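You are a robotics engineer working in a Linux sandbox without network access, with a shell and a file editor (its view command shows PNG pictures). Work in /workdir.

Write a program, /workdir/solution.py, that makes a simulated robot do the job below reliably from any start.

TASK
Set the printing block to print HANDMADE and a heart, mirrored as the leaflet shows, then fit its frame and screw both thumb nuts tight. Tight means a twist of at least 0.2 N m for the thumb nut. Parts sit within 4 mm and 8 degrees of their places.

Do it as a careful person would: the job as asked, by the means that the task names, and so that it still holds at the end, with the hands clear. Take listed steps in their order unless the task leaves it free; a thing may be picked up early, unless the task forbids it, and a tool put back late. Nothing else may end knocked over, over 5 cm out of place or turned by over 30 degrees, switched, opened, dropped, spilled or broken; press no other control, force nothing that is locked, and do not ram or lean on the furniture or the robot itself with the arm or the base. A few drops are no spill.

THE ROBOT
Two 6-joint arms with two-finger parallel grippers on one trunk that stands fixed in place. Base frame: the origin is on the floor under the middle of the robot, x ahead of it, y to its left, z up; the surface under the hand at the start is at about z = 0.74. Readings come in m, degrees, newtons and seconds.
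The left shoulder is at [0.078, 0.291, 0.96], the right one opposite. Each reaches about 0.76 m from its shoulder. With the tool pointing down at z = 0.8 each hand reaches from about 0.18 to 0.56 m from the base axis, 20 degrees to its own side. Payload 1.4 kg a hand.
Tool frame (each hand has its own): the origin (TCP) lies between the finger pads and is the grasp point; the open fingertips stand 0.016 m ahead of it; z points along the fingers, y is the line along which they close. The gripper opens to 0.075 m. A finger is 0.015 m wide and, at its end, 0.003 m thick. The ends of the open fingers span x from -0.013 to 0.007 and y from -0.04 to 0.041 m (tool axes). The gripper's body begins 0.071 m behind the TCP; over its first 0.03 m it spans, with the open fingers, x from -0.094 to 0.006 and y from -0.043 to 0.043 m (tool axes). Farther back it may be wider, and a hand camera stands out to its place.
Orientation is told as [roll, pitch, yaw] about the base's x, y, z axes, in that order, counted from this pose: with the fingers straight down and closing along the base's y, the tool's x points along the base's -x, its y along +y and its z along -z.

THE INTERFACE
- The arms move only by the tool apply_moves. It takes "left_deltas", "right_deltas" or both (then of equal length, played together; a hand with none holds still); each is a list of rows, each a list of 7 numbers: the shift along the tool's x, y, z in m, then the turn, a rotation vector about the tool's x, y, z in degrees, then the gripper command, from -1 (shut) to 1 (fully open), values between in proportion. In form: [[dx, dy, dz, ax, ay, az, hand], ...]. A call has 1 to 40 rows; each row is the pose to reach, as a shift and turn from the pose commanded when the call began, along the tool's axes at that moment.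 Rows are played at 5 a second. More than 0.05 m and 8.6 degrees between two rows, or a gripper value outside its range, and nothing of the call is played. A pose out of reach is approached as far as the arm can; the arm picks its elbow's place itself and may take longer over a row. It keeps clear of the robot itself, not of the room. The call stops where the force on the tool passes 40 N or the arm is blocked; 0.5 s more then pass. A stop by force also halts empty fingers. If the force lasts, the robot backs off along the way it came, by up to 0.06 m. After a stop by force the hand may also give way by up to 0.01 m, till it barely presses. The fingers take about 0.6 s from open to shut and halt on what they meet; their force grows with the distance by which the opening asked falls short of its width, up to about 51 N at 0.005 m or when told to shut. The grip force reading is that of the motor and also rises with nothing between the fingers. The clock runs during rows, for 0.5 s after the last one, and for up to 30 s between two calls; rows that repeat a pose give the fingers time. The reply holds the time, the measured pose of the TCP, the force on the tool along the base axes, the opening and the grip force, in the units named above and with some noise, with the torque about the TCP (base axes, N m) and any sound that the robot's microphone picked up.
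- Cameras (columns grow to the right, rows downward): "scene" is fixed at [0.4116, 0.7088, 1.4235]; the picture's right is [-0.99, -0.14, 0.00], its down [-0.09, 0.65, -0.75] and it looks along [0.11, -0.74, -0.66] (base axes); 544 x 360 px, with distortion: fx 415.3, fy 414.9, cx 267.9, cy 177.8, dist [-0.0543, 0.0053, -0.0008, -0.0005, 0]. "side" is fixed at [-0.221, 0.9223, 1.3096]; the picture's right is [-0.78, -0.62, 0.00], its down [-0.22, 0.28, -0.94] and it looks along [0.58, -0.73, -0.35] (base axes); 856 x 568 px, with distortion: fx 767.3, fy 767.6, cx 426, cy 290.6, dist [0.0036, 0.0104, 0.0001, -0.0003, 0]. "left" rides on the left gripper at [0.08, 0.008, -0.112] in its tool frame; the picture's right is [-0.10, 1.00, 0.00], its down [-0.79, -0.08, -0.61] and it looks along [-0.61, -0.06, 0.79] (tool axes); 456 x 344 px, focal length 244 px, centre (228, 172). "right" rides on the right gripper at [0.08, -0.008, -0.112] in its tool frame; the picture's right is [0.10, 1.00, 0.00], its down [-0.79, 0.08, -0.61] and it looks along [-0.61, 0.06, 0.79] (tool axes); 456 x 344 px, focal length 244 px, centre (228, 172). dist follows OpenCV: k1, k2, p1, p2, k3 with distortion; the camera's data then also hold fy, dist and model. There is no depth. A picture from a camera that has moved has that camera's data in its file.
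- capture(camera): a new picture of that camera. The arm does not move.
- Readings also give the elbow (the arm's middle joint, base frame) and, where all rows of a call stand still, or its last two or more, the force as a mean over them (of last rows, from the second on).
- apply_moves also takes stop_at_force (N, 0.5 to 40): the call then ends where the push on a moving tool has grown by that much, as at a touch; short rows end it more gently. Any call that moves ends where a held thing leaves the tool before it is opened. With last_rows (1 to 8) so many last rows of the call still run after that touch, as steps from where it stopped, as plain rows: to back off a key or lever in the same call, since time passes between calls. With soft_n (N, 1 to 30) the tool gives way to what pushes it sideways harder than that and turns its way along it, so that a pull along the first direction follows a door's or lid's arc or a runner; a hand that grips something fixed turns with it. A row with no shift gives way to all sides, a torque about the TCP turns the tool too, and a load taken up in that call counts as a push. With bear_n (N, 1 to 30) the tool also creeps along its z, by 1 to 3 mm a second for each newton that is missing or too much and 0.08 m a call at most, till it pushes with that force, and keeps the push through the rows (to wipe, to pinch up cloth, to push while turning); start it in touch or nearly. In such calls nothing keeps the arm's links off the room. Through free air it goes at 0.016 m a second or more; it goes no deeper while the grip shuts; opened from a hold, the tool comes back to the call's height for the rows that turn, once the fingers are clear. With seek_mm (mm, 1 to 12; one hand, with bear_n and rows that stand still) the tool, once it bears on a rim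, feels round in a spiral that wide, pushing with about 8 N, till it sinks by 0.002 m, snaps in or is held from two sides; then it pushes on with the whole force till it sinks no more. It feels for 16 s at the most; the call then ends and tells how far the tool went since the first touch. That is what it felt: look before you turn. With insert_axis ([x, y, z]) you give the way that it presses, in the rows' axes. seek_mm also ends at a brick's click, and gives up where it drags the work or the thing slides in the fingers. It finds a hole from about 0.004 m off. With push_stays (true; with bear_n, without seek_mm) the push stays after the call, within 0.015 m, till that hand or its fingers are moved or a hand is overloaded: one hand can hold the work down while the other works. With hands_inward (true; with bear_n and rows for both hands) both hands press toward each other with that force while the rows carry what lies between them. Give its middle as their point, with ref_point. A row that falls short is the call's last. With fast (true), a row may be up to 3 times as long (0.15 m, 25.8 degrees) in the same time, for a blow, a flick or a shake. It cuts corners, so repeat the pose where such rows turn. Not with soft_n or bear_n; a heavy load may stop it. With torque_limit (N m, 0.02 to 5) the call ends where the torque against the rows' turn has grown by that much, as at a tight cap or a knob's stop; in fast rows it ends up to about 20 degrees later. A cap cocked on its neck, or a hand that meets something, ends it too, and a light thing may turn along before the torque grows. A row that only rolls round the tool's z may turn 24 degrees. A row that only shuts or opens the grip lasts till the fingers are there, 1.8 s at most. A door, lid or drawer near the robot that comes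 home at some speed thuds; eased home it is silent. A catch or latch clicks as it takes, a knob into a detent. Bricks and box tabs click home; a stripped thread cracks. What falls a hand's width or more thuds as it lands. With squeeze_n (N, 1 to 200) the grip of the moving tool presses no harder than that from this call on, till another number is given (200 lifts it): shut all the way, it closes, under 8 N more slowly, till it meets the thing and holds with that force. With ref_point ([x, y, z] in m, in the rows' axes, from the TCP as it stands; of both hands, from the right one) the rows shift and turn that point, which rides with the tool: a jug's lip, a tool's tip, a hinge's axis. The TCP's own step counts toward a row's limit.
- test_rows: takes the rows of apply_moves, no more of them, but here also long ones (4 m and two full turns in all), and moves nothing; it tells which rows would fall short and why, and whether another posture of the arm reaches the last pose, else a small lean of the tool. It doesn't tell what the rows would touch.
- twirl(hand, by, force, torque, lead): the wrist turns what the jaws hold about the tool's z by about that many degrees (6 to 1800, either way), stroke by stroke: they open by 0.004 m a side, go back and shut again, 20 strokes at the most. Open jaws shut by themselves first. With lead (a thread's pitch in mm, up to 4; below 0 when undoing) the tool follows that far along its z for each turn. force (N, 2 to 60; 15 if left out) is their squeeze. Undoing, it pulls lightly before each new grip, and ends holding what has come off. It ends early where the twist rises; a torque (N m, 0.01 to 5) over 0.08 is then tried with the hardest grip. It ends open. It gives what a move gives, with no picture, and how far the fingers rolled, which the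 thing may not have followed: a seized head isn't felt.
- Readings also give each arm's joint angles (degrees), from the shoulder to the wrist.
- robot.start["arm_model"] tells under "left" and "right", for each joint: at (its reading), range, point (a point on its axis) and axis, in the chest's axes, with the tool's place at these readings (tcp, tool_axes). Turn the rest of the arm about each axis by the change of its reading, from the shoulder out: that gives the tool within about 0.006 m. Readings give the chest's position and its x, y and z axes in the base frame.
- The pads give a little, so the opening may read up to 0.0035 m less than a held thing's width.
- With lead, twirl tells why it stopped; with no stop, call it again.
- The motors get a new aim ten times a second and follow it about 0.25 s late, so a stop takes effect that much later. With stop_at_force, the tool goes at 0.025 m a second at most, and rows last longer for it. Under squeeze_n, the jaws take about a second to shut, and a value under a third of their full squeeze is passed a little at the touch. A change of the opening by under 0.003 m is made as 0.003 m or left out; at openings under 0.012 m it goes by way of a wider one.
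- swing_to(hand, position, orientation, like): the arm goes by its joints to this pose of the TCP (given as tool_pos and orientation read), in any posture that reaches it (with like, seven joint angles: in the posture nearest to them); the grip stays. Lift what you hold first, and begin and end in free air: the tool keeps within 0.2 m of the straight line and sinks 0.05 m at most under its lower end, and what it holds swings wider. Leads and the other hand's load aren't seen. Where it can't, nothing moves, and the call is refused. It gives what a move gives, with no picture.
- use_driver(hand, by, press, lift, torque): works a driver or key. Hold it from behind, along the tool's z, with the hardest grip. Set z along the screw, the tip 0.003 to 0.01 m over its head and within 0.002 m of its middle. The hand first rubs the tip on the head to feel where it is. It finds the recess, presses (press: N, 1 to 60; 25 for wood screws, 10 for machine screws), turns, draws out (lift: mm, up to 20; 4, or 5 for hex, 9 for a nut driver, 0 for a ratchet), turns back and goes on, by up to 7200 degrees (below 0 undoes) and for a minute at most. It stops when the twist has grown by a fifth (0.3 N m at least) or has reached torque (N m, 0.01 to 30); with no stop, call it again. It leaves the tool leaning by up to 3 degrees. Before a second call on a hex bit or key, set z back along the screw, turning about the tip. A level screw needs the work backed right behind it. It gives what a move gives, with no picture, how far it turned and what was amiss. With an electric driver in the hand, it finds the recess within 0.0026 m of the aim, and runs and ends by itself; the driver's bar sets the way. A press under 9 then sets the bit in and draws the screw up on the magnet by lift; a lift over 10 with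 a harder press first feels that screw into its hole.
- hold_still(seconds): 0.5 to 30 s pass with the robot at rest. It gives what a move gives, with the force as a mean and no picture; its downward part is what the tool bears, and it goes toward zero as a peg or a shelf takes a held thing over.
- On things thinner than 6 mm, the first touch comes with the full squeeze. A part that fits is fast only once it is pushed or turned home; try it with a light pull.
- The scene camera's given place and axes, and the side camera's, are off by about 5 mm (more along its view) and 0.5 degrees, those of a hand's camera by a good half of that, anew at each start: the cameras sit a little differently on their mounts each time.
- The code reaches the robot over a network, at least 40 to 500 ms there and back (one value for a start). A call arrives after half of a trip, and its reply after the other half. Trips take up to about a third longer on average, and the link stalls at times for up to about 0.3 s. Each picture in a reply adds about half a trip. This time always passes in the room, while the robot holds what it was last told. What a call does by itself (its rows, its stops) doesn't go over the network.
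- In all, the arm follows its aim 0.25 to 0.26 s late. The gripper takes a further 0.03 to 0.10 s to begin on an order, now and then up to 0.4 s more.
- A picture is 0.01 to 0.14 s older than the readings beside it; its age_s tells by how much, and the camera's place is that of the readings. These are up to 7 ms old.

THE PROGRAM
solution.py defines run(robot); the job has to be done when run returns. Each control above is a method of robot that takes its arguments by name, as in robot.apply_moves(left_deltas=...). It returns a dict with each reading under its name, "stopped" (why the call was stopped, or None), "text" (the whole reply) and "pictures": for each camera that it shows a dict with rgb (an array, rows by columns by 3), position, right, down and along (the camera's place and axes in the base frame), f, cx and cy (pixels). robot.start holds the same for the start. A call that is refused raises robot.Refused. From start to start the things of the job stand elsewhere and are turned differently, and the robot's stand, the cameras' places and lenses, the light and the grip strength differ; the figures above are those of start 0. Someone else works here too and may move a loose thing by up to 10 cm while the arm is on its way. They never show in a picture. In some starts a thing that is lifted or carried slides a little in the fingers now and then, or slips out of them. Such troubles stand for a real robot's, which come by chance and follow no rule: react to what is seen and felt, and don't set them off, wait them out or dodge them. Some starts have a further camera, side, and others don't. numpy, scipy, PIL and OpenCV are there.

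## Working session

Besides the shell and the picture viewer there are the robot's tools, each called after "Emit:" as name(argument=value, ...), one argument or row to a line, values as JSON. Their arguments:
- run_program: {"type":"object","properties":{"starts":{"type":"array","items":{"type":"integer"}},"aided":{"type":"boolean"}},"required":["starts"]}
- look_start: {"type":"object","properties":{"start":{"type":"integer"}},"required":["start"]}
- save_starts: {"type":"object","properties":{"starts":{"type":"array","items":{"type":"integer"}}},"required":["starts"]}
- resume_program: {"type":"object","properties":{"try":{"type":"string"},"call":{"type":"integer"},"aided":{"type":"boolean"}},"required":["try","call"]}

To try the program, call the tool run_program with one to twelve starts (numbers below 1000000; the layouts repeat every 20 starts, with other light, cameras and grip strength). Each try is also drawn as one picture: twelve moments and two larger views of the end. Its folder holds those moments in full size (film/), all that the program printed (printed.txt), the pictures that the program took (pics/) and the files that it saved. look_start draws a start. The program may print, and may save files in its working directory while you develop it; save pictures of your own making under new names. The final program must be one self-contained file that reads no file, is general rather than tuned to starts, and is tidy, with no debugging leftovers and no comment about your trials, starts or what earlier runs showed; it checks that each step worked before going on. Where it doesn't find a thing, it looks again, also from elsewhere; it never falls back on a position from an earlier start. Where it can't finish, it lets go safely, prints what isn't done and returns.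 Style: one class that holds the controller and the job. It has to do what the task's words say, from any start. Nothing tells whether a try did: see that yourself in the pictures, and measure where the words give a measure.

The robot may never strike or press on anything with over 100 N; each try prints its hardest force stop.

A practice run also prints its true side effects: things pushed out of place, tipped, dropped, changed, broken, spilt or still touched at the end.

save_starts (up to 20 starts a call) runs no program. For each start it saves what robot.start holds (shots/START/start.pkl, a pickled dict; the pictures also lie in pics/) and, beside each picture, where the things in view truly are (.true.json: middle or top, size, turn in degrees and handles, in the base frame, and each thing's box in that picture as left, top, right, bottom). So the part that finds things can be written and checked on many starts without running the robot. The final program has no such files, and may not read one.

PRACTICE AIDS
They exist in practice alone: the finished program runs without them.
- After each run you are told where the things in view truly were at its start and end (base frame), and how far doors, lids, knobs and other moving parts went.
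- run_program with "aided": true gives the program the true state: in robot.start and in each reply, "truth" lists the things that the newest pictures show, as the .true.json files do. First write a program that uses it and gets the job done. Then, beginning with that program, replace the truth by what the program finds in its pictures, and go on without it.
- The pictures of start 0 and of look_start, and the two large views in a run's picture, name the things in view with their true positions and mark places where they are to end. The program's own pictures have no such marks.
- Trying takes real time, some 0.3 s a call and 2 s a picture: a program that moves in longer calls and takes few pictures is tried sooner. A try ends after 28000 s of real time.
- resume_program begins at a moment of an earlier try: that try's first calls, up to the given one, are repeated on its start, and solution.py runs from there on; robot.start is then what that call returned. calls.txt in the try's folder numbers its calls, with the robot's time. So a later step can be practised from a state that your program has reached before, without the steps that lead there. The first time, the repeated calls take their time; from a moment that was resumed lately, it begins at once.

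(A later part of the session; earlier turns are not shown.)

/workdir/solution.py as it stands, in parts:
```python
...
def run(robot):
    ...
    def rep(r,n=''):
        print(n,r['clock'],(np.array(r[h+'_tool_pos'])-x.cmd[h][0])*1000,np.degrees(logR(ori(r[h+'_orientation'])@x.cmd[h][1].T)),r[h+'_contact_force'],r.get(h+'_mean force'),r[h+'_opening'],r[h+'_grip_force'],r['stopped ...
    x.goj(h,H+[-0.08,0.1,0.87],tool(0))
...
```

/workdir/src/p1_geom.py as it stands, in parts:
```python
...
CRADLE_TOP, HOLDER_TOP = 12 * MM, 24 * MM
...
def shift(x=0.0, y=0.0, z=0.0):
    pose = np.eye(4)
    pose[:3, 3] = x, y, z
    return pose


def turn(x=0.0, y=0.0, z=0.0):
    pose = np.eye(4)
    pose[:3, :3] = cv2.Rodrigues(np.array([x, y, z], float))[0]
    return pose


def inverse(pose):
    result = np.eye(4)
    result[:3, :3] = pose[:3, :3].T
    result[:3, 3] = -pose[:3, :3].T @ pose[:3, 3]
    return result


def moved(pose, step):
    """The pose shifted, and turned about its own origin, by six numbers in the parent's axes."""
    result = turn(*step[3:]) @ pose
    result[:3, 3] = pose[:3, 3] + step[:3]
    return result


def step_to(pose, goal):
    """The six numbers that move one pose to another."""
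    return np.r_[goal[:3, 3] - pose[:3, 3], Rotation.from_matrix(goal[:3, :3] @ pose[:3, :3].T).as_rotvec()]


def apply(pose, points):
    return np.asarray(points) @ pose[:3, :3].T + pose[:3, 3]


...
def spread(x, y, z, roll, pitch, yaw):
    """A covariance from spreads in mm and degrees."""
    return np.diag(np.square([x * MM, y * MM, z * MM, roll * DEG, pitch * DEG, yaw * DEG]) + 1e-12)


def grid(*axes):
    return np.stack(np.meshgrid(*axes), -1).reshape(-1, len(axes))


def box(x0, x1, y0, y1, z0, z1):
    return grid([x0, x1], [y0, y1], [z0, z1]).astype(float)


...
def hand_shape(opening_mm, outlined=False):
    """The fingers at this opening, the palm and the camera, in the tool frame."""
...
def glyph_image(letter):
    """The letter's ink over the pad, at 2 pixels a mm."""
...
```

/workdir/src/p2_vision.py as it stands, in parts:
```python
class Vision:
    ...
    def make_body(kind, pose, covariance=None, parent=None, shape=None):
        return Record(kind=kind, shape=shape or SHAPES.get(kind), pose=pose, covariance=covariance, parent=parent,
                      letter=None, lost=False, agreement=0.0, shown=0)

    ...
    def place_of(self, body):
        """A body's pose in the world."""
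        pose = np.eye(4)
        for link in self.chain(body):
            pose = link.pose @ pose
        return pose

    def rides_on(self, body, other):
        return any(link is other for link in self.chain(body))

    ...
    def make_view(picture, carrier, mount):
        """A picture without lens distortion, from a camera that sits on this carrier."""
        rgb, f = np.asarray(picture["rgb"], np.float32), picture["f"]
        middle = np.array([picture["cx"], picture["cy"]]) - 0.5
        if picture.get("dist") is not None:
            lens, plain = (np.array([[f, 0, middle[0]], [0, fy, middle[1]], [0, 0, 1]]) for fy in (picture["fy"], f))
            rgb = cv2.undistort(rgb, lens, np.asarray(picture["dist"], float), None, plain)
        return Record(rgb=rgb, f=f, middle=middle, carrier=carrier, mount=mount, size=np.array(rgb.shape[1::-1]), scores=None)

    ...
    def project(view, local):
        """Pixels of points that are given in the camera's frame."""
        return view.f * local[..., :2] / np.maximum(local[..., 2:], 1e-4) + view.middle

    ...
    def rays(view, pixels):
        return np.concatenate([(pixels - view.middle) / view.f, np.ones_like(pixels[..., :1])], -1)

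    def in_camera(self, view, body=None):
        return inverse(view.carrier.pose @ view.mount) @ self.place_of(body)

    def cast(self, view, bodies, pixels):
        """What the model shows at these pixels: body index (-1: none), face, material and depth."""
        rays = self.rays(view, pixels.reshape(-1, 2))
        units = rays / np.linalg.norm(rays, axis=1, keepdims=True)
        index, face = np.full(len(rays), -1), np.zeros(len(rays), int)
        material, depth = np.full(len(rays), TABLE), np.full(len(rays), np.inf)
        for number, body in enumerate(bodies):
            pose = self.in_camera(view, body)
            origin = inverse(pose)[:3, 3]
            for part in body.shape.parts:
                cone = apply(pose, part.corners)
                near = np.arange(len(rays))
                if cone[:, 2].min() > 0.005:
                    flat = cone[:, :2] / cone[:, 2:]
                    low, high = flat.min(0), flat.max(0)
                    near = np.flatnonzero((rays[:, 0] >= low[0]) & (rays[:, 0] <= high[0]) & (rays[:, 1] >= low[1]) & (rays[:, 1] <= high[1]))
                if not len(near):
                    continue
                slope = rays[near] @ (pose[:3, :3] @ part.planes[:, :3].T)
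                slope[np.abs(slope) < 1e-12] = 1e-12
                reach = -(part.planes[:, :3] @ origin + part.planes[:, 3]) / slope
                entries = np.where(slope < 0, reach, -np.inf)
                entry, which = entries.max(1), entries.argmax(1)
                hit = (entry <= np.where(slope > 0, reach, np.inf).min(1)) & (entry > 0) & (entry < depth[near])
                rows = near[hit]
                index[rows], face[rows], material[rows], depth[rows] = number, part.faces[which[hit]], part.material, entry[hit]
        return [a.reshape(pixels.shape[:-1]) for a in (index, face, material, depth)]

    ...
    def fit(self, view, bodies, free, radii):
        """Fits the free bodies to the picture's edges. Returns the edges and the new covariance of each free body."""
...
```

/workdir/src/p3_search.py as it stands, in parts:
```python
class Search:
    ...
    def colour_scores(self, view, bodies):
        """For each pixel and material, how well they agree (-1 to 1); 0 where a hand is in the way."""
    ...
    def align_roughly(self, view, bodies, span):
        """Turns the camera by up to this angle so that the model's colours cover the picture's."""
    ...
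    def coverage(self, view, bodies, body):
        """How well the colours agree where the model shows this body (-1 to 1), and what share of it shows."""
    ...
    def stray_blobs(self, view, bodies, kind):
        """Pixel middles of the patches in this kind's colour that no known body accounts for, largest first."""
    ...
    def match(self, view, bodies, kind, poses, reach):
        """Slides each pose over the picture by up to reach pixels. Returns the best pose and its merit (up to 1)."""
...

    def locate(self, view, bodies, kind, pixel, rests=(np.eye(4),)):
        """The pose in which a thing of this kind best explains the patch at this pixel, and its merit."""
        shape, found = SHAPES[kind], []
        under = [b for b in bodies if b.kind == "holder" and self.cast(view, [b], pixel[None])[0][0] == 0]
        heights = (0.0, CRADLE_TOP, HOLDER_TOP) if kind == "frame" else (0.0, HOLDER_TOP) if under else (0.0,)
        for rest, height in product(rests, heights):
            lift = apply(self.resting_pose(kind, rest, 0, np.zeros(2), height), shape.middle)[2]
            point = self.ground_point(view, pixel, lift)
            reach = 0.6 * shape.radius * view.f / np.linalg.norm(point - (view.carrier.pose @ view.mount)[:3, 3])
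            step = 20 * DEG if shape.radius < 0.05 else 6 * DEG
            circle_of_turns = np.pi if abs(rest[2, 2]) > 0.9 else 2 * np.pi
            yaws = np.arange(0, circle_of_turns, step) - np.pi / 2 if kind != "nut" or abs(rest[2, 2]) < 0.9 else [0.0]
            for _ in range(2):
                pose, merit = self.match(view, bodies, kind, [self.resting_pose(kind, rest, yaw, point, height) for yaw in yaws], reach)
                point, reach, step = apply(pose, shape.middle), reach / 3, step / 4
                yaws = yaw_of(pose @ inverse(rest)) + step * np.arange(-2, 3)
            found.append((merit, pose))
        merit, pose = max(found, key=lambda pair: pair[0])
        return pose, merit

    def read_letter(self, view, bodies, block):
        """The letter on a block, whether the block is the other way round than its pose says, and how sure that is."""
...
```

```bash
cd /workdir && cat > src/p4_arms.py <<'EOF'
class Arms:
    # ------------------------------------------------------------------ the arms and their errors

    @staticmethod
    def world_pose(axes, position):
        pose = shift(*(np.asarray(position) - [0, 0, BOARD_HEIGHT]))
        pose[:3, :3] = Rotation.from_matrix(axes).as_matrix()
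        return pose

    def camera_pose(self, picture):
        return self.world_pose(np.c_[picture["right"], picture["down"], picture["along"]], picture["position"])

    def tool_pose(self, reply, name):
        axes = Rotation.from_euler("xyz", reply[name + "_orientation"], degrees=True).as_matrix()
        return self.world_pose(axes @ DOWN[:3, :3], reply[name + "_tool_pos"])

    def make_arm(self, name):
        """The arm as a chain of six joints, whose angles are counted from the stretched, upright pose."""
        start = self.robot.start
        model = start["arm_model"][name]
        used = np.any(model["axis"], axis=1)
        chest = np.asarray(start["chest position"])
        points, axes = np.array(model["point"])[used] + chest - [0, 0, BOARD_HEIGHT], np.array(model["axis"])[used]
        tool = self.world_pose(np.array(model["tool_axes"]).T, np.array(model["tcp"]) + chest)
        wrist = points[5] + axes[5] * ((points[4] - points[5]) @ axes[5])
        radial = np.cross(axes[1], [0, 0, 1])
        flat = (points - points[0]) @ (1j * radial + [0, 0, 1])
        drop = ((wrist - points[0]) @ (1j * radial + [0, 0, 1]) - flat[3]) / np.exp(1j * np.arctan2(-axes[4, 2], axes[4] @ radial))
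        arm = Record(name=name, side=1 if name == "left" else -1, held=None, calibrated=False)
        arm.links = np.array([points[0], [flat[1].imag, 0, flat[1].real], [0, 0, abs(flat[2] - flat[1])],
                              [0, 0, abs(flat[3] - flat[2])], [drop.imag, 0, drop.real], [0, 0, 0]])
        arm.flange = DOWN @ shift(*-apply(inverse(tool), wrist))
        signs = np.array([axes[0, 2], 1, 1, 1, 1, 1])
        ranges = (np.array(model["range"])[used] - np.array(model["at"])[used, None]) * DEG * signs[:, None]
        arm.limits = np.sort(ranges, axis=1) + self.solve(arm, tool)[:, None]
        arm.limits[2, 0] = max(arm.limits[2, 0], LEAST_BEND)
        read = self.tool_pose(start, name)
        arm.nominal_mount = arm.mount = inverse(read) @ self.camera_pose(start["pictures"][name])
        arm.errors, arm.error_covariance = np.zeros(len(ERROR_SPREADS)), np.diag(ERROR_SPREADS ** 2)
        arm.joints = arm.aim = arm.command = arm.seen_at = self.solve(arm, read)
        arm.bias, arm.drag, arm.opening, arm.grip = np.zeros(6), np.zeros(6), start[name + "_opening"], FULL_OPENING
        arm.hand = self.make_body("hand", read, shape=hand_shape(round(arm.opening / MM)))
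        return arm

    @staticmethod
    def forward(arm, joints):
        """The tool's pose for these joint angles, and each joint's axis and place."""
        pose, axes, points = np.broadcast_to(np.eye(4), joints.shape[:-1] + (4, 4)), [], []
        for link, axis, angle in zip(arm.links, (2, 1, 1, 1, 0, 2), np.moveaxis(joints, -1, 0)):
            step, a, b = np.array(np.broadcast_to(shift(*link), pose.shape)), (axis + 1) % 3, (axis + 2) % 3
            step[..., a, a] = step[..., b, b] = np.cos(angle)
            step[..., a, b], step[..., b, a] = -np.sin(angle), np.sin(angle)
            pose = pose @ step
            axes.append(pose[..., :3, axis])
            points.append(pose[..., :3, 3])
        return pose @ arm.flange, np.stack(axes, -2), np.stack(points, -2)

    @staticmethod
    def solve(arm, poses):
        """The joint angles for these tool poses; the elbow's bend comes out negative beyond the arm's reach."""
        poses = poses @ inverse(arm.flange)
        wrist, up, ahead = poses[..., :3, 3] - arm.links[0], poses[..., :3, 2], poses[..., :3, 0]
        azimuth = np.arctan2(wrist[..., 1], wrist[..., 0])
        cos, sin = np.cos(azimuth), np.sin(azimuth)
        pitch = np.arctan2(up[..., 0] * cos + up[..., 1] * sin, up[..., 2])
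        tilt = np.arcsin(np.clip(up[..., 0] * sin - up[..., 1] * cos, -1, 1))
        hinge = np.stack([cos * np.cos(pitch), sin * np.cos(pitch), -np.sin(pitch)], -1)
        roll = np.arctan2(np.sum(np.cross(hinge, ahead) * up, -1), np.sum(hinge * ahead, -1))
        flat = arm.links @ [1j, 0, 1]
        span = wrist[..., 2] + 1j * np.hypot(wrist[..., 0], wrist[..., 1]) - flat[1] - flat[4] * np.exp(1j * pitch)
        upper, fore = flat[2].real, flat[3].real
        cosine = (np.abs(span) ** 2 - upper ** 2 - fore ** 2) / (2 * upper * fore)
        bend = np.arccos(np.clip(cosine, -1, 1)) - np.maximum(cosine - 1, 0)
        shoulder = np.angle(span / (upper + fore * np.exp(1j * bend)))
        return np.stack([azimuth, shoulder, bend, pitch - shoulder - bend, tilt, roll], -1)

    @staticmethod
    def room(arm, joints):
        """How far these joint angles stay from the nearest limit."""
        return np.minimum(joints - arm.limits[:, 0], arm.limits[:, 1] - joints).min(-1)

    def joint_errors(self, arm, joints):
        """By how much the joints truly differ from their readings, and the weight's torque that bends them."""
        pose, axes, points = self.forward(arm, joints)
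        levers = (pose @ HAND_WEIGHT_AT)[..., None, :3] - points
        torques = np.sum(axes * np.cross(levers, [0, 0, -10.0]), -1)
        return arm.errors[OFFSETS] + arm.errors[FLEX] * torques, torques

    def end_errors(self, arm, joints):
        """The error at the arm's base, and at its tool; what was last seen of the latter fades with the distance."""
        nearness = np.exp(-np.linalg.norm((joints - arm.seen_at) / FADING, axis=-1).min())
        return moved(np.eye(4), arm.errors[BASE]), moved(np.eye(4), arm.errors[MOUNT] + nearness * arm.errors[PLAY]), nearness

    def true_pose(self, arm, joints):
        base, tool, _ = self.end_errors(arm, joints)
        return base @ self.forward(arm, joints + self.joint_errors(arm, joints)[0])[0] @ tool

    def joints_for(self, arm, poses):
        """The joint readings at which the tool truly has these poses."""
        joints = arm.aim
        for _ in range(2):
            base, tool, _ = self.end_errors(arm, joints)
            joints = self.solve(arm, inverse(base) @ poses @ inverse(tool))
            joints = joints - self.joint_errors(arm, joints)[0]
        return joints

    def predict_hand(self, arm):
        """Sets the hand's pose and covariance from the readings. Returns how the pose shifts with the errors."""
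        keep = np.ones(len(arm.errors))
        keep[PLAY] = self.end_errors(arm, arm.joints)[2]
        arm.errors, arm.seen_at = arm.errors * keep, arm.joints
        keep[PLAY] *= 0.8
        arm.error_covariance = arm.error_covariance * np.outer(keep, keep) + np.diag((1 - keep ** 2 + 1e-4) * ERROR_SPREADS ** 2)
        pose = arm.hand.pose = self.true_pose(arm, arm.joints)
        offsets, torques = self.joint_errors(arm, arm.joints)
        _, axes, points = self.forward(arm, arm.joints + offsets)
        by_joint = np.c_[np.cross(axes, pose[:3, 3] - points), axes].T
        by_base, by_tool = np.eye(6), block_diag(pose[:3, :3], pose[:3, :3])
        by_base[:3, 3:] = np.cross(np.eye(3), pose[:3, 3]).T
        slopes = np.c_[by_joint, by_joint * torques, by_base, by_tool, by_tool]
        arm.hand.covariance = slopes @ arm.error_covariance @ slopes.T
        return slopes

    @staticmethod
    def learn_errors(arm, slopes, step, before, after):
        """Updates the arm's errors from the step by which a picture moved the hand's pose."""
        gain = arm.error_covariance @ slopes.T @ np.linalg.inv(before)
        arm.errors = arm.errors + gain @ step
        arm.error_covariance = arm.error_covariance - gain @ (before - after) @ gain.T

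    # ------------------------------------------------------------------ moving

    def take_readings(self, reply):
        self.reply = reply
        for arm in self.arms:
            arm.joints, arm.opening = self.solve(arm, self.tool_pose(reply, arm.name)), reply[arm.name + "_opening"]
            arm.hand.pose, arm.hand.shape = self.true_pose(arm, arm.joints), hand_shape(max(0, round(arm.opening / MM)))

    def play(self, arm, path, **options):
        """Plays a list of joint angles, leading each joint by its friction. Returns whether all of it was played."""
        commands, last = [], arm.aim
        for joints in path:
            arm.drag = np.clip(arm.drag + (joints - last) / (0.05 * DEG), -1, 1)
            commands.append(joints + FRICTION * arm.drag - arm.bias)
            last = joints
        for first in range(0, len(commands), 40):
            origin, chunk = self.forward(arm, arm.command)[0], np.array(commands[first:first + 40])
            steps = [step_to(np.eye(4), inverse(origin) @ pose) for pose in self.forward(arm, chunk)[0]]
            rows = [[*map(float, step[:3]), *map(float, step[3:] / DEG), float(2 * arm.grip / FULL_OPENING - 1)] for step in steps]
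            self.take_readings(self.robot.apply_moves(**{arm.name + "_deltas": rows}, **options))
            if self.reply["stopped"]:
                arm.command = arm.aim = arm.joints
                return False
            arm.command = chunk[-1]
        arm.aim = last
        return True

    def aimed_pose(self, arm):
        return self.true_pose(arm, arm.aim)

    def line(self, arm, start, goal, pace=25 * MM):
        """Joint angles along the straight way between two true poses, eased at both ends."""
        step = step_to(start, goal)
        count = int(1.5 * max(np.linalg.norm(step[:3]) / pace, np.linalg.norm(step[3:]) / (6.5 * DEG))) + 1
        shares = np.linspace(0, 1, count + 1)[1:]
        return [self.joints_for(arm, moved(start, share * step)) for share in shares * shares * (3 - 2 * shares)]

    def glide(self, arm, *goals, pace=25 * MM, free=True):
        """Moves straight through these true poses. In free air, the miss at the end corrects later moves."""
        path, start = [], self.aimed_pose(arm)
        for goal in goals:
            path, start = path + self.line(arm, start, goal, pace), goal
        if self.room(arm, np.array(path)).min() < -3 * DEG:
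            raise Trouble("a pose is out of reach")
        done = self.play(arm, path + path[-1:])
        if done and free:
            arm.bias = arm.bias + 0.5 * (arm.joints - arm.aim)
        return done

    def set_opening(self, arm, opening, squeeze=200):
        arm.grip = opening
        self.play(arm, [arm.aim] * 3, squeeze_n=squeeze)

EOF
python3 - <<'EOF'
s=open('/workdir/src/p1_geom.py').read()
s=s.replace('''def box(x0''','''DOWN = turn(0, np.pi, 0)
BOARD_HEIGHT, FULL_OPENING = 0.748, 0.075
LEAST_BEND = 12 * DEG
FRICTION = np.array([0.06, 0.3, 0.12, 0.45, 0.45, 0.5]) * DEG
HAND_WEIGHT_AT = np.array([-0.04, 0, -0.11, 1])

# An arm's errors: joint offsets, joint flex per N m, its base, its camera's mount, and play that changes as it moves.
OFFSETS, FLEX, BASE, MOUNT, PLAY = (slice(k, k + 6) for k in range(0, 30, 6))
ERROR_SPREADS = np.r_[np.array([1, 1.5, 1.5, 2.5, 2, 2]) * DEG, np.array([0.1, 0.3, 0.5, 1.5, 2, 1]) * DEG,
                      [8 * MM] * 3, [0.5 * DEG] * 3, [1 * MM] * 3, [0.3 * DEG] * 3, [0.9 * MM] * 3, [0.25 * DEG] * 3]
FADING = np.array([15, 15, 25, 30, 30, 60]) * DEG


class Trouble(Exception):
    """A step did not go as planned."""


def box(x0''')
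open('/workdir/src/p1_geom.py','w').write(s)
EOF
cat > src/p5_look.py <<'EOF'
class Look:
    # ------------------------------------------------------------------ looking

    def scene(self):
        return [body for body in self.bodies if not body.lost] + [arm.hand for arm in self.arms]

    def of_kind(self, kind):
        return [body for body in self.bodies if body.kind == kind]

    def in_view(self, view, body):
        local = apply(self.in_camera(view, body), body.shape.corners)
        pixels = self.project(view, local[local[:, 2] > 0.02])
        return len(pixels) > 0 and np.all(pixels.max(0) > 0) and np.all(pixels.min(0) < view.size)

    def capture(self, name):
        return self.robot.capture(camera=name)["pictures"][name]

    def look(self, arm):
        """Takes a picture with this hand's camera and brings the hand, its errors and all things in view up to date."""
        picture = self.capture(arm.name)
        arm.joints = self.solve(arm, self.camera_pose(picture) @ inverse(arm.nominal_mount))
        slopes = self.predict_hand(arm)
        view = self.make_view(picture, arm.hand, arm.mount)
        if not arm.calibrated and arm.opening > FULL_OPENING - MM:
            self.calibrate_mount(arm, view)
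        predicted, before = arm.hand.pose, arm.hand.covariance
        if self.register(view):
            self.learn_errors(arm, slopes, step_to(predicted, arm.hand.pose), before, arm.hand.covariance)
            self.check_bodies(view)
        return view

    def calibrate_mount(self, arm, view):
        """Finds where the camera truly sits, from the outline of the open fingers."""
        fingers = self.make_body("fingers", np.eye(4), spread(3, 3, 3, 0, 0, 0), arm.hand, hand_shape(round(FULL_OPENING / MM), True))
        edges, _ = self.fit(view, [fingers], [fingers], (10, 6, 4, 3, 2))
        if edges.good.sum() > 0.4 * len(fingers.shape.pieces):
            arm.mount = view.mount = inverse(fingers.pose) @ arm.mount
            arm.calibrated = True

    def register(self, view):
        """Fits the camera and the things in view, with a wide search if the narrow one fails. Returns whether it worked."""
        bodies = [body for body in self.scene() if body.kind == "hand" or self.in_view(view, body)]
        free = [view.carrier] + [body for body in bodies if body.kind != "hand" and body.covariance is not None]
        saved = [(body.pose, body.covariance) for body in free]
        sway = np.sqrt(np.diag(view.carrier.covariance))
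        doubt = view.f * (sway[3:].max() + sway[:3].max() / np.linalg.norm(self.in_camera(view, self.board)[:3, 3]))
        for wide in (False, True) if doubt < 5 else (True,):
            for body, (pose, covariance) in zip(free, saved):
                body.pose, body.covariance = pose, covariance + self.unrest(body) * (25 if wide else 1)
            if wide and view.carrier.kind == "hand":
                self.align_roughly(view, bodies, 8 * DEG if doubt > 5 else 3 * DEG)
            view.edges, covariances = self.fit(view, bodies, free, (12, 8, 5, 3, 2) if wide else (5, 3, 2))
            around = np.array([not self.rides_on(body, view.carrier) for body in bodies])[view.edges.owner]
            view.fitted = view.edges.good[around].sum() >= max(15, (0.4 if wide else 0.6) * around.sum())
            if view.fitted:
                break
        for body, (pose, covariance), new in zip(free, saved, covariances):
            body.pose, body.covariance = (body.pose, new) if view.fitted else (pose, covariance)
        for body in self.bodies:
            mine = np.array([other is body for other in bodies])[view.edges.owner]
            body.shown, body.agreement = mine.sum() * view.fitted, view.edges.good[mine].sum() / max(1, mine.sum())
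        return view.fitted

    @staticmethod
    def unrest(body):
        """How much a thing may shift unnoticed between two pictures."""
        if body.kind == "hand":
            return spread(0.2, 0.2, 0.2, 0.05, 0.05, 0.05)
        if body.parent is not None and body.parent.kind == "hand":
            return spread(0.15, 0.05, 0.15, 0.2, 0.4, 0.1)
        return spread(0.2, 0.2, 0, 0, 0, 0.1 if body.shape.radius > 0.05 else 0.5 * (body.kind == "block"))

    def check_bodies(self, view):
        """Marks the things that should show but don't."""
        bodies = self.scene()
        for body in bodies:
            if body.kind in ("holder", "frame", "block", "nut") and body.shown >= 4 and body.agreement < 0.5:
                merit, share = self.coverage(view, bodies, body)
                body.lost = merit < 0 and share > 0.3

    def look_from_afar(self, picture=None):
        view = self.make_view(picture or self.capture("scene"), self.scene_camera, np.eye(4))
        self.register(view)
        return view

    def find_board(self, picture):
        """Starts the map with the board, the holder and the frame as the fixed camera shows them."""
        self.scene_camera = self.make_body("camera", self.camera_pose(picture), spread(2, 2, 2, 0.2, 0.2, 0.2))
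        view = self.make_view(picture, self.scene_camera, np.eye(4))
        self.board, self.bodies = self.make_body("board", shift(0.5, 0, 0)), []
        self.colour_scores(view, [self.board] + self.scene())
        for kind in ("board", "holder", "frame"):
            found = [self.locate(view, self.scene(), kind, pixel, heights=(CRADLE_TOP if kind == "frame" else 0.0,))
                     for pixel in self.stray_blobs(view, self.scene(), kind)[:3]]
            pose, merit = max(found, key=lambda pair: pair[1], default=(None, 0.0))
            if merit < 0.35:
                raise Trouble(f"the {kind} is not in sight")
            pose = pose @ turn(0, 0, np.pi * (pose[0, 0] < 0))
            self.bodies.append(self.make_body(kind, pose, spread(20, 40, 0, 0, 0, 3) if kind == "board" else spread(5, 5, 0, 0, 0, 2)))
            self.board = self.bodies[0]
        _, self.holder, self.frame = self.bodies
        self.look_from_afar(picture)
        self.bodies.append(self.make_body("cradle", shift(0, 0, -CRADLE_TOP) @ self.frame.pose))

    def find_strays(self, view, kind, rests=(np.eye(4),)):
        """The things of this kind in the picture that the map lacks, fitted but not yet entered in it."""
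        found = []
        for pixel in self.stray_blobs(view, self.scene(), kind)[:12] if view.fitted else ():
            bodies = self.scene() + found
            if self.cast(view, found, pixel[None])[0][0] >= 0:
                continue
            pose, merit = self.locate(view, bodies, kind, pixel, rests)
            body = self.make_body(kind, pose, spread(3, 3, 0, 0, 0, 10 * (kind != "nut")))
            if merit > 0.25:
                edges, (body.covariance,) = self.fit(view, [body] + bodies, [body], (4, 3, 2))
                mine = edges.owner == 0
                body.shown, body.agreement = mine.sum(), edges.good[mine].sum() / max(1, mine.sum())
                merit, share = self.coverage(view, bodies, body)
                if merit > 0.3 and share > 0.8 and body.agreement > 0.4:
                    body.covariance = body.covariance + 25 * self.unrest(body)
                    found.append(body)
        return found

    def read_letters(self, view):
        for block in self.of_kind("block"):
            if not block.lost and block.shown and block.agreement > 0.4:
                letter, reversed_, sureness = self.read_letter(view, self.scene(), block)
                if sureness > max(0.08, block.sureness):
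                    block.letter, block.sureness = letter, sureness
                    block.pose = block.pose @ turn(0, 0, np.pi * reversed_)

EOF
python3 - <<'EOF'
s=open('/workdir/src/p3_search.py').read()
s=s.replace("rests=(np.eye(4),)):\n        \"\"\"The pose in which","rests=(np.eye(4),), heights=None):\n        \"\"\"The pose in which").replace("heights = (0.0, CRADLE_TOP, HOLDER_TOP) if","heights = heights or ((0.0, CRADLE_TOP, HOLDER_TOP) if").replace("(0.0, HOLDER_TOP) if under else (0.0,)","(0.0, HOLDER_TOP) if under else (0.0,))")
open('/workdir/src/p3_search.py','w').write(s)
s=open('/workdir/src/p2_vision.py').read().replace("letter=None, lost","letter=None, sureness=0.0, lost").replace("scores=None)","scores=None, fitted=False)").replace("        units = rays / np.linalg.norm(rays, axis=1, keepdims=True)\n","")
open('/workdir/src/p2_vision.py','w').write(s)
EOF
cat > build.py <<'EOF'
"""build.py [extra files]: joins src/p*.py into solution.py (one class); extra files are appended as they are."""
import sys,glob,re
out=''; first=True
for f in sorted(glob.glob('/workdir/src/p*.py')):
    s=open(f).read()
    m=re.match(r'class \w+:\n',s)
    if m:
        s=s[m.end():]
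        if first: s='class PrintingBlockSetter:\n    """Holds the map of the kit, the two arms and the job."""\n\n'+s; first=False
    out+=s
for f in sys.argv[1:]: out+='\n\n'+open(f).read()
open('/workdir/solution.py','w').write(out.rstrip()+'\n')
EOF
cat > x1.py <<'EOF'
import pickle, time
SC=np.array([1e3,1e3,1e3,1/DEG,1/DEG,1/DEG])
def tool(x,y,z,psi,lean=0,out=0): return shift(x*MM,y*MM,z*MM)@turn(0,-out*DEG,0)@turn(0,0,psi*DEG)@DOWN@turn(0,lean*DEG,0)
class X(PrintingBlockSetter):
    def __init__(s,robot):
        s.robot=robot; s.arms=[s.make_arm(n) for n in('left','right')]; s.log=[]
    def capture(s,name):
        r=s.robot.capture(camera=name); s.pic=r['pictures'][name]; s.truth=r.get('truth'); return s.pic
    def look(s,arm,tag=''):
        t=time.process_time(); p=s.true_pose(arm,arm.joints); v=super().look(arm)
        print('look',len(s.log),tag,arm.name,v.fitted,len(v.edges.good),v.edges.good.mean().round(2),'inn',step_to(p,arm.hand.pose)*SC,'%.2fs'%(time.process_time()-t),[(b.kind,b.letter) for b in s.bodies if b.lost])
        s.log.append(pickle.dumps(dict(tag=tag,arm=arm,pic=s.pic,truth=s.truth,bodies=s.bodies,arms=s.arms,edges=v.edges))); return v
    def goj(s,arm,pose):
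        q=s.joints_for(arm,pose); n=int(max(np.abs(q-arm.aim).sum()/(7*DEG),np.linalg.norm(step_to(s.aimed_pose(arm),pose)[:3])/0.025))+1
        if s.room(arm,q)<0: print('no room',s.room(arm,q)/DEG,q/DEG); return
        s.play(arm,[arm.aim+(q-arm.aim)*k/n for k in list(range(1,n+1))+[n]])
def run(robot):
    np.set_printoptions(precision=2,suppress=True,linewidth=200)
    s=X(robot); s.find_board(robot.start['pictures']['scene']); L,R=s.arms
    for b in s.bodies: print(b.kind,step_to(np.eye(4),b.pose)*SC)
    for arm in s.arms:
        print(arm.links,arm.limits.T/DEG)
        for x,y,z,psi,lean in [(-60,120,130,0,0),(0,215,110,0,0),(70,215,90,0,-20)]:
            s.goj(arm,s.holder.pose@tool(x,y*arm.side,z,psi,lean)); v=s.look(arm,'survey')
            for kind in('nut','block'): s.bodies+=s.find_strays(v,kind)
            s.read_letters(v); print([(b.letter,round(b.sureness,2)) for b in s.of_kind('block')],len(s.of_kind('nut')))
        print('mount',arm.calibrated,step_to(arm.nominal_mount,arm.mount)*SC)
        if arm is R: s.goj(arm,tool(280,-400,160,0))
        else: s.goj(arm,tool(280,400,160,0))
    for b in s.bodies: print(b.kind,b.letter,step_to(np.eye(4),inverse(s.holder.pose)@b.pose)*SC)
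    rng=np.random.default_rng(0); c=s.holder.pose@tool(0,0,90,-90,-25); s.goj(L,c); s.look(L,'c')
    global FRICTION
    F=FRICTION
    for name,f in(('comp',1),('none',0),('half',0.6)):
        FRICTION=F*f
        for amp in (10,2,0.7):
            E=[]
            for k in range(14):
                g=shift(*rng.uniform(-amp,amp,3)*MM)@c; s.glide(L,g,pace=8*MM); E.append(np.r_[step_to(g,L.hand.pose)*SC,(L.joints-L.aim)/DEG])
                if k%5==4 and f==1: s.look(L,'jit')
            print(name,amp,'rms',np.sqrt(np.mean(np.square(E[2:]),0)),'bias',L.bias/DEG)
    pickle.dump(s.log,open('log.pkl','wb'))
EOF
python3 build.py x1.py && python3 -c "import solution"
```

```text
(no output)
```

Emit:
run_program(
  starts=[3,8],
  aided=true,
)

```text
start 3: the program crashed; ended at 0 s after 0 calls; force stops 0; side effects: none; picture: runs/006_start3/film.png
truly, at the start (base frame, m): type holder middle [0.474, 0.006, 0.768], turned -88.0 degrees; letter h block middle [0.559, -0.176, 0.766], turned -82.0 degrees; letter a block middle [0.476, 0.252, 0.766], turned -86.0 degrees; letter n block middle [0.548, 0.194, 0.766], turned -91.0 degrees; letter d block middle [0.408, 0.19, 0.766], turned -84.0 degrees; letter m block middle [0.489, -0.178, 0.766], turned -92.0 degrees; letter a block middle [0.491, -0.238, 0.766], turned -85.0 degrees; letter d block middle [0.561, -0.236, 0.766], turned 89.0 degrees; letter e block middle [0.419, -0.18, 0.766], turned 95.0 degrees; heart block middle [0.478, 0.192, 0.766], turned 92.0 degrees; locking frame middle [0.608, 0.01, 0.763], turned -88.0 degrees; thumb nut middle [0.399, 0.048, 0.754], turned -88.0 degrees; thumb nut middle [0.402, -0.04, 0.754], turned -88.0 degrees; letter t block middle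 [0.407, 0.25, 0.766], turned -94.0 degrees; letter l block middle [0.546, 0.254, 0.766], turned -83.0 degrees; letter k block middle [0.421, -0.24, 0.766], turned -88.0 degrees
truly, at the end (base frame, m): type holder middle [0.474, 0.006, 0.768], turned -88.0 degrees; letter h block middle [0.559, -0.176, 0.766], turned -82.0 degrees; letter a block middle [0.476, 0.252, 0.766], turned -86.0 degrees; letter n block middle [0.548, 0.194, 0.766], turned -91.0 degrees; letter d block middle [0.408, 0.19, 0.766], turned -84.0 degrees; letter m block middle [0.489, -0.178, 0.766], turned -92.0 degrees; letter a block middle [0.491, -0.238, 0.766], turned -85.0 degrees; letter d block middle [0.561, -0.236, 0.766], turned 89.0 degrees; letter e block middle [0.419, -0.18, 0.766], turned 95.0 degrees; heart block middle [0.478, 0.192, 0.766], turned 92.0 degrees; locking frame middle [0.608, 0.01, 0.763], turned -88.0 degrees; thumb nut middle [0.399, 0.048, 0.754], turned -88.0 degrees; thumb nut middle [0.402, -0.04, 0.754], turned -88.0 degrees; letter t block middle [0.407, 0.25, 0.766], turned -94.0 degrees; letter l block middle [0.546, 0.254, 0.766], turned -83.0 degrees; letter k block middle [0.421, -0.24, 0.766], turned -88.0 degrees
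Traceback (most recent call last):
  File "solution.py", line 893, in run
    s=X(robot); s.find_board(robot.start['pictures']['scene']); L,R=s.arms
                ~~~~~~~~~~~~^^^^^^^^^^^^^^^^^^^^^^^^^^^^^^^^^^
  File "solution.py", line 843, in find_board
    self.look_from_afar(picture)
    ~~~~~~~~~~~~~~~~~~~^^^^^^^^^
  File "solution.py", line 824, in look_from_afar
    self.register(view)
    ~~~~~~~~~~~~~^^^^^^
  File "solution.py", line 790, in register
    body.pose, body.covariance = pose, covariance + self.unrest(body) * (25 if wide else 1)
                                                    ~~~~~~~~~~~^^^^^^
  File "solution.py", line 812, in unrest
    return spread(0.2, 0.2, 0, 0, 0, 0.1 if body.shape.radius > 0.05 else 0.5 * (body.kind == "block"))
                                            ^^^^^^^^^^^^^^^^^
AttributeError: 'NoneType' object has no attribute 'radius'

start 8: the program crashed; ended at 0 s after 0 calls; force stops 0; side effects: none; picture: runs/006_start8/film.png
truly, at the start (base frame, m): type holder middle [0.488, 0.079, 0.768], turned -88.0 degrees; letter h block middle [0.575, -0.103, 0.766], turned -82.0 degrees; letter a block middle [0.488, 0.324, 0.766], turned -86.0 degrees; letter n block middle [0.56, 0.267, 0.766], turned -91.0 degrees; letter d block middle [0.42, 0.261, 0.766], turned -84.0 degrees; letter m block middle [0.505, -0.106, 0.766], turned -92.0 degrees; letter a block middle [0.508, -0.166, 0.766], turned -85.0 degrees; letter d block middle [0.578, -0.163, 0.766], turned 89.0 degrees; letter e block middle [0.436, -0.109, 0.766], turned 95.0 degrees; heart block middle [0.49, 0.264, 0.766], turned 92.0 degrees; locking frame middle [0.623, 0.084, 0.763], turned -88.0 degrees; thumb nut middle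 [0.413, 0.119, 0.754], turned -88.0 degrees; thumb nut middle [0.417, 0.032, 0.754], turned -88.0 degrees; letter t block middle [0.418, 0.321, 0.766], turned -94.0 degrees; letter k block middle [0.438, -0.169, 0.766], turned -88.0 degrees; letter l block middle [0.558, 0.327, 0.766], turned -83.0 degrees
truly, at the end (base frame, m): type holder middle [0.488, 0.079, 0.768], turned -88.0 degrees; letter h block middle [0.575, -0.103, 0.766], turned -82.0 degrees; letter a block middle [0.488, 0.324, 0.766], turned -86.0 degrees; letter n block middle [0.56, 0.267, 0.766], turned -91.0 degrees; letter d block middle [0.42, 0.261, 0.766], turned -84.0 degrees; letter m block middle [0.505, -0.106, 0.766], turned -92.0 degrees; letter a block middle [0.508, -0.166, 0.766], turned -85.0 degrees; letter d block middle [0.578, -0.163, 0.766], turned 89.0 degrees; letter e block middle [0.436, -0.109, 0.766], turned 95.0 degrees; heart block middle [0.49, 0.264, 0.766], turned 92.0 degrees; locking frame middle [0.623, 0.084, 0.763], turned -88.0 degrees; thumb nut middle [0.413, 0.119, 0.754], turned -88.0 degrees; thumb nut middle [0.417, 0.032, 0.754], turned -88.0 degrees; letter t block middle [0.418, 0.321, 0.766], turned -94.0 degrees; letter k block middle [0.438, -0.169, 0.766], turned -88.0 degrees; letter l block middle [0.558, 0.327, 0.766], turned -83.0 degrees
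Traceback (most recent call last):
  File "solution.py", line 893, in run
    s=X(robot); s.find_board(robot.start['pictures']['scene']); L,R=s.arms
                ~~~~~~~~~~~~^^^^^^^^^^^^^^^^^^^^^^^^^^^^^^^^^^
  File "solution.py", line 843, in find_board
    self.look_from_afar(picture)
    ~~~~~~~~~~~~~~~~~~~^^^^^^^^^
  File "solution.py", line 824, in look_from_afar
    self.register(view)
    ~~~~~~~~~~~~~^^^^^^
  File "solution.py", line 790, in register
    body.pose, body.covariance = pose, covariance + self.unrest(body) * (25 if wide else 1)
                                                    ~~~~~~~~~~~^^^^^^
  File "solution.py", line 812, in unrest
    return spread(0.2, 0.2, 0, 0, 0, 0.1 if body.shape.radius > 0.05 else 0.5 * (body.kind == "block"))
                                            ^^^^^^^^^^^^^^^^^
AttributeError: 'NoneType' object has no attribute 'radius'
```

```bash
cd /workdir && python3 - <<'EOF'
s=open('src/p5_look.py').read().replace('''        if body.kind == "hand":
            return spread(0.2''','''        if body.kind in ("hand", "camera"):
            return spread(0.2''')
open('src/p5_look.py','w').write(s)
EOF
cat > fake.py <<'EOF'
"""Local stand-in for the robot: python3 fake.py START [hook.py]. Ray-cast pictures, joint offsets, attach-on-grip physics."""
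import sys,pickle,json,os,time,numpy as np,cv2
from scipy.spatial.transform import Rotation
S={}; exec(compile(open('/workdir/solution.py').read(),'solution.py','exec'),S); globals().update({k:v for k,v in S.items() if not k.startswith('__')})
LAY=[('H',80,-185,6),('M',10,-185,-4),('E',-60,-185,183),('D',80,-245,177),('A',10,-245,3),('K',-60,-245,0),('N',80,185,-3),('heart',10,185,180),('D',-60,185,4),('L',80,245,5),('A',10,245,2),('T',-60,245,-6)]
class Fake:
    class Refused(Exception): pass
    def __init__(s,n):
        s.start=st=pickle.load(open(f'/workdir/shots/{n}/start.pkl','rb')); s.rng=np.random.default_rng(n)
        V=s.V=object.__new__(PrintingBlockSetter); V.robot=s; s.arms={h:V.make_arm(h) for h in('left','right')}; s.calls=s.pics=0; s.t=0; s.hook=None; s.worst={}
        t=[t for t in json.load(open(f'/workdir/shots/{n}/pics/000_scene.true.json'))['things'] if t['name']=='type holder'][0]
        W=shift(*t['centre'][:2])@turn(0,0,(t['yaw']+90)*DEG); b=V.make_body
        s.B=[b('board',W@shift(.045)),b('cradle',W@shift(.135)),b('holder',W),b('frame',W@shift(.135,0,.012)),b('nut',W@shift(-.073,.044)),b('nut',W@shift(-.073,-.044))]
        for l,x,y,a in LAY: s.B.append(b('block',W@shift(x*MM,y*MM)@turn(0,0,a*DEG))); s.B[-1].letter=l
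        for a in s.arms.values():
            a.off=s.rng.normal(size=6)*np.array([.5,.8,.8,2,1,1])*DEG; a.mount=shift(*s.rng.normal(size=3)*2*MM)@a.mount; a.cmd=V.forward(a,a.joints)[0]; a.opening=.075; s.put(a,a.cmd)
        st['pictures']['scene']=s.capture('scene')['pictures']['scene']
    def put(s,a,pose):
        q=s.V.solve(a,pose)
        if s.V.room(a,q)<-10*DEG or q[2]<0 or np.any(np.delete(np.minimum(q-a.limits[:,0],a.limits[:,1]-q),2)<0): print('FAKE out of reach',a.name,(q/DEG).round())
        a.joints=q; a.read=s.V.forward(a,q)[0]; a.hand.pose=s.V.forward(a,q+a.off)[0]; a.hand.shape=hand_shape(round(a.opening/MM))
    def reply(s):
        r=dict(stopped=None,text='',clock=s.t,pictures={})
        for h,a in s.arms.items():
            r[h+'_tool_pos']=list((a.read[:3,3]+[0,0,.748]).round(4)); r[h+'_orientation']=list(Rotation.from_matrix(a.read[:3,:3]@DOWN[:3,:3].T).as_euler('xyz',degrees=True).round(1))
            r[h+'_opening']=a.opening; r[h+'_grip_force']=20*(a.held is not None); r[h+'_contact_force']=r[h+'_mean force']=[0,0,0]; r[h+'_ft_torque']=[0,0,0]
        return r
    def jaw(s,a,w):
        if a.held is not None and w>a.opening+.001:
            b=a.held; P=s.V.place_of(b); b.parent=None; a.held=None; k=np.argmax(abs(P[2,:3])); up=P[:3,k]*np.sign(P[2,k]); c=np.cross(up,[0,0,1])
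            P=moved(P,np.r_[0,0,0,c/max(np.linalg.norm(c),1e-9)*np.arccos(min(1,up[2]))]); l=apply(inverse(s.B[2].pose),P[:3,3]); on=abs(l[0])<.03 and abs(l[1])<.128
            z={'block':.012 if abs(l[0])<.002 else .024,'frame':.024,'nut':.037}[b.kind] if on else 0; dz=z-apply(P,b.shape.corners)[:,2].min()
            print('FAKE release',b.kind,b.letter,'at',(l*1e3).round(1),'drop %.1f tilt %.1f'%(-dz*1e3,np.arccos(min(1,up[2]))/DEG)); b.pose=shift(0,0,dz)@P
        if a.held is None and w<a.opening:
            for b in s.B[3:]:
                P=inverse(a.hand.pose)@s.V.place_of(b); g=apply(inverse(P),grid([-.004,0,.004],np.linspace(-a.opening/2,a.opening/2,80),[3*MM,8*MM,13*MM]))
                hit=np.any([np.all(g@p.planes[:,:3].T+p.planes[:,3]<0,1) for p in b.shape.parts],0)
                if hit.sum()>20 and b.parent is None:
                    y=apply(P,g[hit])[:,1]
                    if np.ptp(y)>w:
                        if b.kind=='block':
                            k=np.argmax(abs(P[1,:3])); ax=P[:3,k]*np.sign(P[1,k]); P=moved(P,np.r_[0,0,0,np.cross(ax,[0,1,0])]); P=shift(0,-apply(P,[0,0,.024])[1])@P
                        else: P=shift(0,-(y.max()+y.min())/2)@P
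                        b.pose=P; b.parent=a.hand; a.held=b; a.opening=np.ptp(y); break
        if a.held is None: a.opening=w
    def touch(s,a):
        for who in [a.hand]+([a.held] if a.held else []):
            pts=apply(s.V.place_of(who),np.vstack([who.shape.corners,who.shape.pieces.mean(1)]))
            d={'ground':pts[:,2].min()}
            for b in s.B[1:]:
                if b is not a.held and np.linalg.norm(s.V.place_of(b)[:3,3]-a.hand.pose[:3,3])<.25:
                    g=apply(inverse(s.V.place_of(b)),pts); d[b.kind+str(b.letter)]=min((g@p.planes[:,:3].T+p.planes[:,3]).max(1).min() for p in b.shape.parts)
            for k,x in d.items():
                if x<-.0025 and s.worst.get((who.kind,k))!=s.calls: s.worst[who.kind,k]=s.calls; print('FAKE hit call',s.calls,a.name,who.kind,k,round(x*1e3,1))
    def apply_moves(s,**kw):
        s.calls+=1
        for h,a in s.arms.items():
            rows=kw.get(h+'_deltas')
            if rows:
                assert len(rows)<=40; last=np.eye(4)
                for r in rows:
                    T=moved(np.eye(4),np.r_[r[:3],np.array(r[3:6])*DEG]); d=step_to(last,T); last=T; assert -1<=r[6]<=1
                    assert np.linalg.norm(d[:3])<=.05 and np.linalg.norm(d[3:])<=8.6*DEG,('row too long',d)
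                    q0=s.V.solve(a,a.cmd@T); q=np.clip(a.joints,q0-FRICTION,q0+FRICTION); s.put(a,s.V.forward(a,q)[0]); s.jaw(a,(r[6]+1)/2*.075); s.touch(a)
                a.cmd=a.cmd@T; s.t+=len(rows)*.2+.5; s.put(a,a.read)
        if s.hook: s.hook(s)
        return s.reply()
    def hold_still(s,seconds): return s.reply()
    def capture(s,camera):
        s.pics+=1; V=s.V; P=dict(s.start['pictures'][camera]); P.pop('dist',None)
        if camera in s.arms: a=s.arms[camera]; C=a.read@a.nominal_mount; v=V.make_view(P,a.hand,a.mount); P.update(position=(C[:3,3]+[0,0,.748]).round(4),right=C[:3,0],down=C[:3,1],along=C[:3,2])
        else: v=V.make_view(P,V.make_body('camera',V.camera_pose(P)@shift(.003,.002,.004)),np.eye(4))
        w,h=v.size; px=(grid(np.arange(w*2.),np.arange(h*2.)).reshape(h*2,w*2,2)-.5)/2; B=s.B+[a.hand for a in s.arms.values()]
        idx,face,mat,dep=V.cast(v,B,px); F=LOOKS[mat].copy(); F[...,0]+=np.where(np.isin(mat,(WALNUT,BEECH,METAL,BRASS)),((face*7)%5-2)*.13,0)
        for n,b in enumerate(B):
            m=(idx==n)&(mat==PAD)
            if b.kind=='block' and m.any():
                l=apply(inverse(V.in_camera(v,b)),V.rays(v,px[m])*dep[m][:,None])/MM; ink=glyph_image(b.letter)[(16-l[:,0]*2).astype(int).clip(0,31),(14-l[:,1]*2).astype(int).clip(0,27)]>.5
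                F[m]=np.where(ink[:,None],LOOKS[RED if b.letter=='heart' else NAVY],F[m])
        F+=[4.8,-.04,.15]; g=F[...,0]-(F[...,1]-F[...,2])/3; rgb=np.maximum(np.exp(np.stack([g+F[...,1],g,g-F[...,2]],-1))-8,0).astype(np.float32)
        P['rgb']=(cv2.GaussianBlur(cv2.resize(rgb**2.2,(w,h),interpolation=cv2.INTER_AREA),(0,0),.6)**(1/2.2)+s.rng.normal(size=(h,w,3))*1.5).clip(0,255).astype(np.uint8)
        cv2.imwrite(f'/workdir/tmp/fake/{s.pics:03d}_{camera}.png',P['rgb'][...,::-1]); return dict(pictures={camera:P},text='')
if __name__=='__main__':
    os.makedirs('/workdir/tmp/fake',exist_ok=True); os.chdir('/workdir/tmp/fake'); f=Fake(int(sys.argv[1]))
    if len(sys.argv)>2: exec(open('/workdir/'+sys.argv[2]).read())
    S['run'](f); print('FAKE end',f.calls,'calls',f.pics,'pics',round(f.t),'s')
EOF
python3 build.py x1.py && time OMP_NUM_THREADS=1 python3 fake.py 3 2>&1 | tail -70
```

```text
board [522.71   7.21   0.01   0.     0.     1.99]
holder [477.61   5.56   0.    -0.     0.     1.99]
frame [613.29  10.13  12.     0.     0.     1.92]
cradle [613.29  10.13   0.     0.     0.     1.92]
[[ 0.06  0.3   0.17]
 [ 0.02  0.    0.04]
 [ 0.    0.    0.26]
 [ 0.    0.    0.25]
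 [ 0.    0.   -0.07]
 [ 0.    0.    0.  ]] [[-172.99  -88.     12.   -254.25  -88.   -118.01]
 [ 148.01  118.    161.25  -78.25   88.    117.99]]
look 0 survey left True 275 0.71 inn [11.67  2.45 11.34 -1.53 -2.49  0.77] 2.37s []
[(None, 0.0), ('A', np.float32(0.37)), ('T', np.float32(0.51)), (None, 0.0), ('D', np.float32(0.27))] 2
look 1 survey left True 241 0.77 inn [-0.32 -0.62  0.22 -0.07  0.03  0.04] 2.63s []
[(None, 0.0), ('A', np.float32(0.37)), ('T', np.float32(0.51)), ('N', np.float32(0.23)), ('D', np.float32(0.28)), ('L', np.float32(0.33)), ('heart', np.float32(0.3))] 2
look 2 survey left True 182 0.82 inn [-0.55  0.6  -0.43  0.1   0.1  -0.08] 3.31s []
[(None, 0.0), ('A', np.float32(0.37)), ('T', np.float32(0.51)), ('N', np.float32(0.23)), ('D', np.float32(0.28)), ('L', np.float32(0.33)), ('heart', np.float32(0.3))] 2
mount True [-4.01 -0.47 -1.79  0.    0.   -0.  ]
[[ 0.06 -0.3   0.17]
 [ 0.02  0.    0.04]
 [ 0.    0.    0.26]
 [ 0.    0.    0.25]
 [-0.    0.    0.07]
 [ 0.    0.    0.  ]] [[-147.99  -76.91   12.   -288.35  -88.71  -56.74]
 [ 173.01  129.09  184.27 -112.35   87.29  179.26]]
look 3 survey right True 345 0.76 inn [ 0.77  9.67 -1.07 -0.31 -0.86  0.62] 1.39s []
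[(None, 0.0), ('A', np.float32(0.37)), ('T', np.float32(0.51)), ('N', np.float32(0.23)), ('D', np.float32(0.28)), ('L', np.float32(0.33)), ('heart', np.float32(0.3)), ('A', np.float32(0.36)), ('K', np.float32(0.34)), ('E', np.float32(0.27))] 2
look 4 survey right True 271 0.76 inn [ 1.5   1.04 -0.51  0.03 -0.06  0.02] 1.41s []
[('H', np.float32(0.2)), ('A', np.float32(0.37)), ('T', np.float32(0.51)), ('N', np.float32(0.23)), ('D', np.float32(0.28)), ('L', np.float32(0.33)), ('heart', np.float32(0.3)), ('A', np.float32(0.38)), ('K', np.float32(0.34)), ('E', np.float32(0.29)), ('D', np.float32(0.27)), ('M', np.float32(0.37))] 2
look 5 survey right True 177 0.79 inn [-0.01  0.73 -0.02  0.16 -0.03  0.02] 2.48s []
[('H', np.float32(0.23)), ('A', np.float32(0.37)), ('T', np.float32(0.51)), ('N', np.float32(0.23)), ('D', np.float32(0.28)), ('L', np.float32(0.33)), ('heart', np.float32(0.3)), ('A', np.float32(0.38)), ('K', np.float32(0.34)), ('E', np.float32(0.29)), ('D', np.float32(0.28)), ('M', np.float32(0.37))] 2
mount True [-0.74  0.96 -0.62  0.   -0.   -0.  ]
board None [45.1   0.29  0.01 -0.    0.   -0.01]
holder None [0. 0. 0. 0. 0. 0.]
frame None [135.     0.11  12.    -0.     0.    -0.  ]
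cradle None [135.68   0.17  -0.    -0.     0.    -0.08]
nut None [-72.99 -43.81   0.01  -0.     0.   -12.  ]
nut None [-72.91  44.24   0.01  -0.     0.     3.  ]
block H [  79.91 -184.81   -0.     -0.      0.      6.44]
block A [ 10.11 245.22  -0.    -0.     0.     2.51]
block T [-59.79 245.17  -0.    -0.     0.    -5.53]
block N [ 80.02 185.16  -0.    -0.     0.    -2.95]
block D [-59.82 185.24  -0.    -0.     0.     4.23]
block L [ 80.   245.12  -0.    -0.     0.     5.57]
block heart [ 10.02 185.22  -0.     0.     0.   179.82]
block A [  10.05 -244.86   -0.     -0.      0.      2.86]
block K [ -60.01 -244.92   -0.     -0.      0.      0.22]
block E [ -59.88 -184.94   -0.     -0.     -0.   -177.08]
block D [  80.03 -244.91   -0.      0.      0.    176.43]
block M [  10.04 -184.88   -0.     -0.      0.     -3.99]
look 6 c left True 321 0.77 inn [ 1.51  0.18  0.18  0.02 -0.11  0.05] 3.24s []
look 7 jit left True 329 0.76 inn [ 0.11  0.02 -0.01  0.04  0.01 -0.04] 2.59s []
look 8 jit left True 343 0.75 inn [-0.1  -0.03  0.02  0.03  0.03 -0.05] 2.43s []
comp 10 rms [0.12 0.13 0.14 0.05 0.04 0.03 0.01 0.04 0.07 0.06 0.06 0.03] bias [-0.01  0.01 -0.02  0.03  0.02 -0.03]
look 9 jit left True 309 0.77 inn [ 0.06  0.    0.06  0.02  0.03 -0.  ] 2.47s []
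look 10 jit left True 303 0.78 inn [-0.01  0.01  0.01  0.04  0.01 -0.04] 2.49s []
comp 2 rms [0.16 0.17 0.07 0.04 0.05 0.04 0.02 0.04 0.07 0.07 0.05 0.06] bias [-0.02  0.01 -0.02  0.01  0.11  0.04]
look 11 jit left True 318 0.77 inn [-0.02  0.02  0.05 -0.03 -0.04 -0.  ] 2.50s []
look 12 jit left True 307 0.77 inn [-0.01 -0.05 -0.01  0.04 -0.02 -0.  ] 2.43s []
comp 0.7 rms [0.23 0.22 0.18 0.05 0.05 0.07 0.03 0.05 0.08 0.07 0.05 0.09] bias [-0.05 -0.02  0.04 -0.03 -0.14  0.25]
none 10 rms [1.96 1.35 2.94 0.42 0.62 0.36 0.08 0.38 0.15 0.53 0.16 0.42] bias [ 0.03 -0.08  0.11 -0.34 -0.32 -0.15]
none 2 rms [1.15 1.   2.24 0.27 0.4  0.16 0.06 0.28 0.14 0.32 0.09 0.18] bias [ 0.04  0.24 -0.05 -0.15  0.17  0.21]
none 0.7 rms [1.01 0.57 1.34 0.14 0.27 0.07 0.05 0.13 0.14 0.18 0.05 0.07] bias [-0.03  0.07  0.06 -0.01  0.42  0.45]
half 10 rms [0.73 0.66 1.23 0.21 0.23 0.22 0.03 0.15 0.1  0.23 0.18 0.21] bias [-0.01  0.04 -0.03  0.16 -0.12 -0.14]
half 2 rms [0.6  0.43 1.16 0.11 0.19 0.11 0.03 0.13 0.11 0.21 0.07 0.13] bias [ 0.03  0.04 -0.05  0.06  0.11 -0.13]
half 0.7 rms [0.61 0.4  0.83 0.09 0.15 0.05 0.03 0.12 0.07 0.2  0.05 0.06] bias [-0.   -0.04 -0.04  0.15  0.34  0.1 ]
FAKE end 135 calls 14 pics 167 s
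real	0m39.642s
user	0m36.739s
sys	0m2.399s
```

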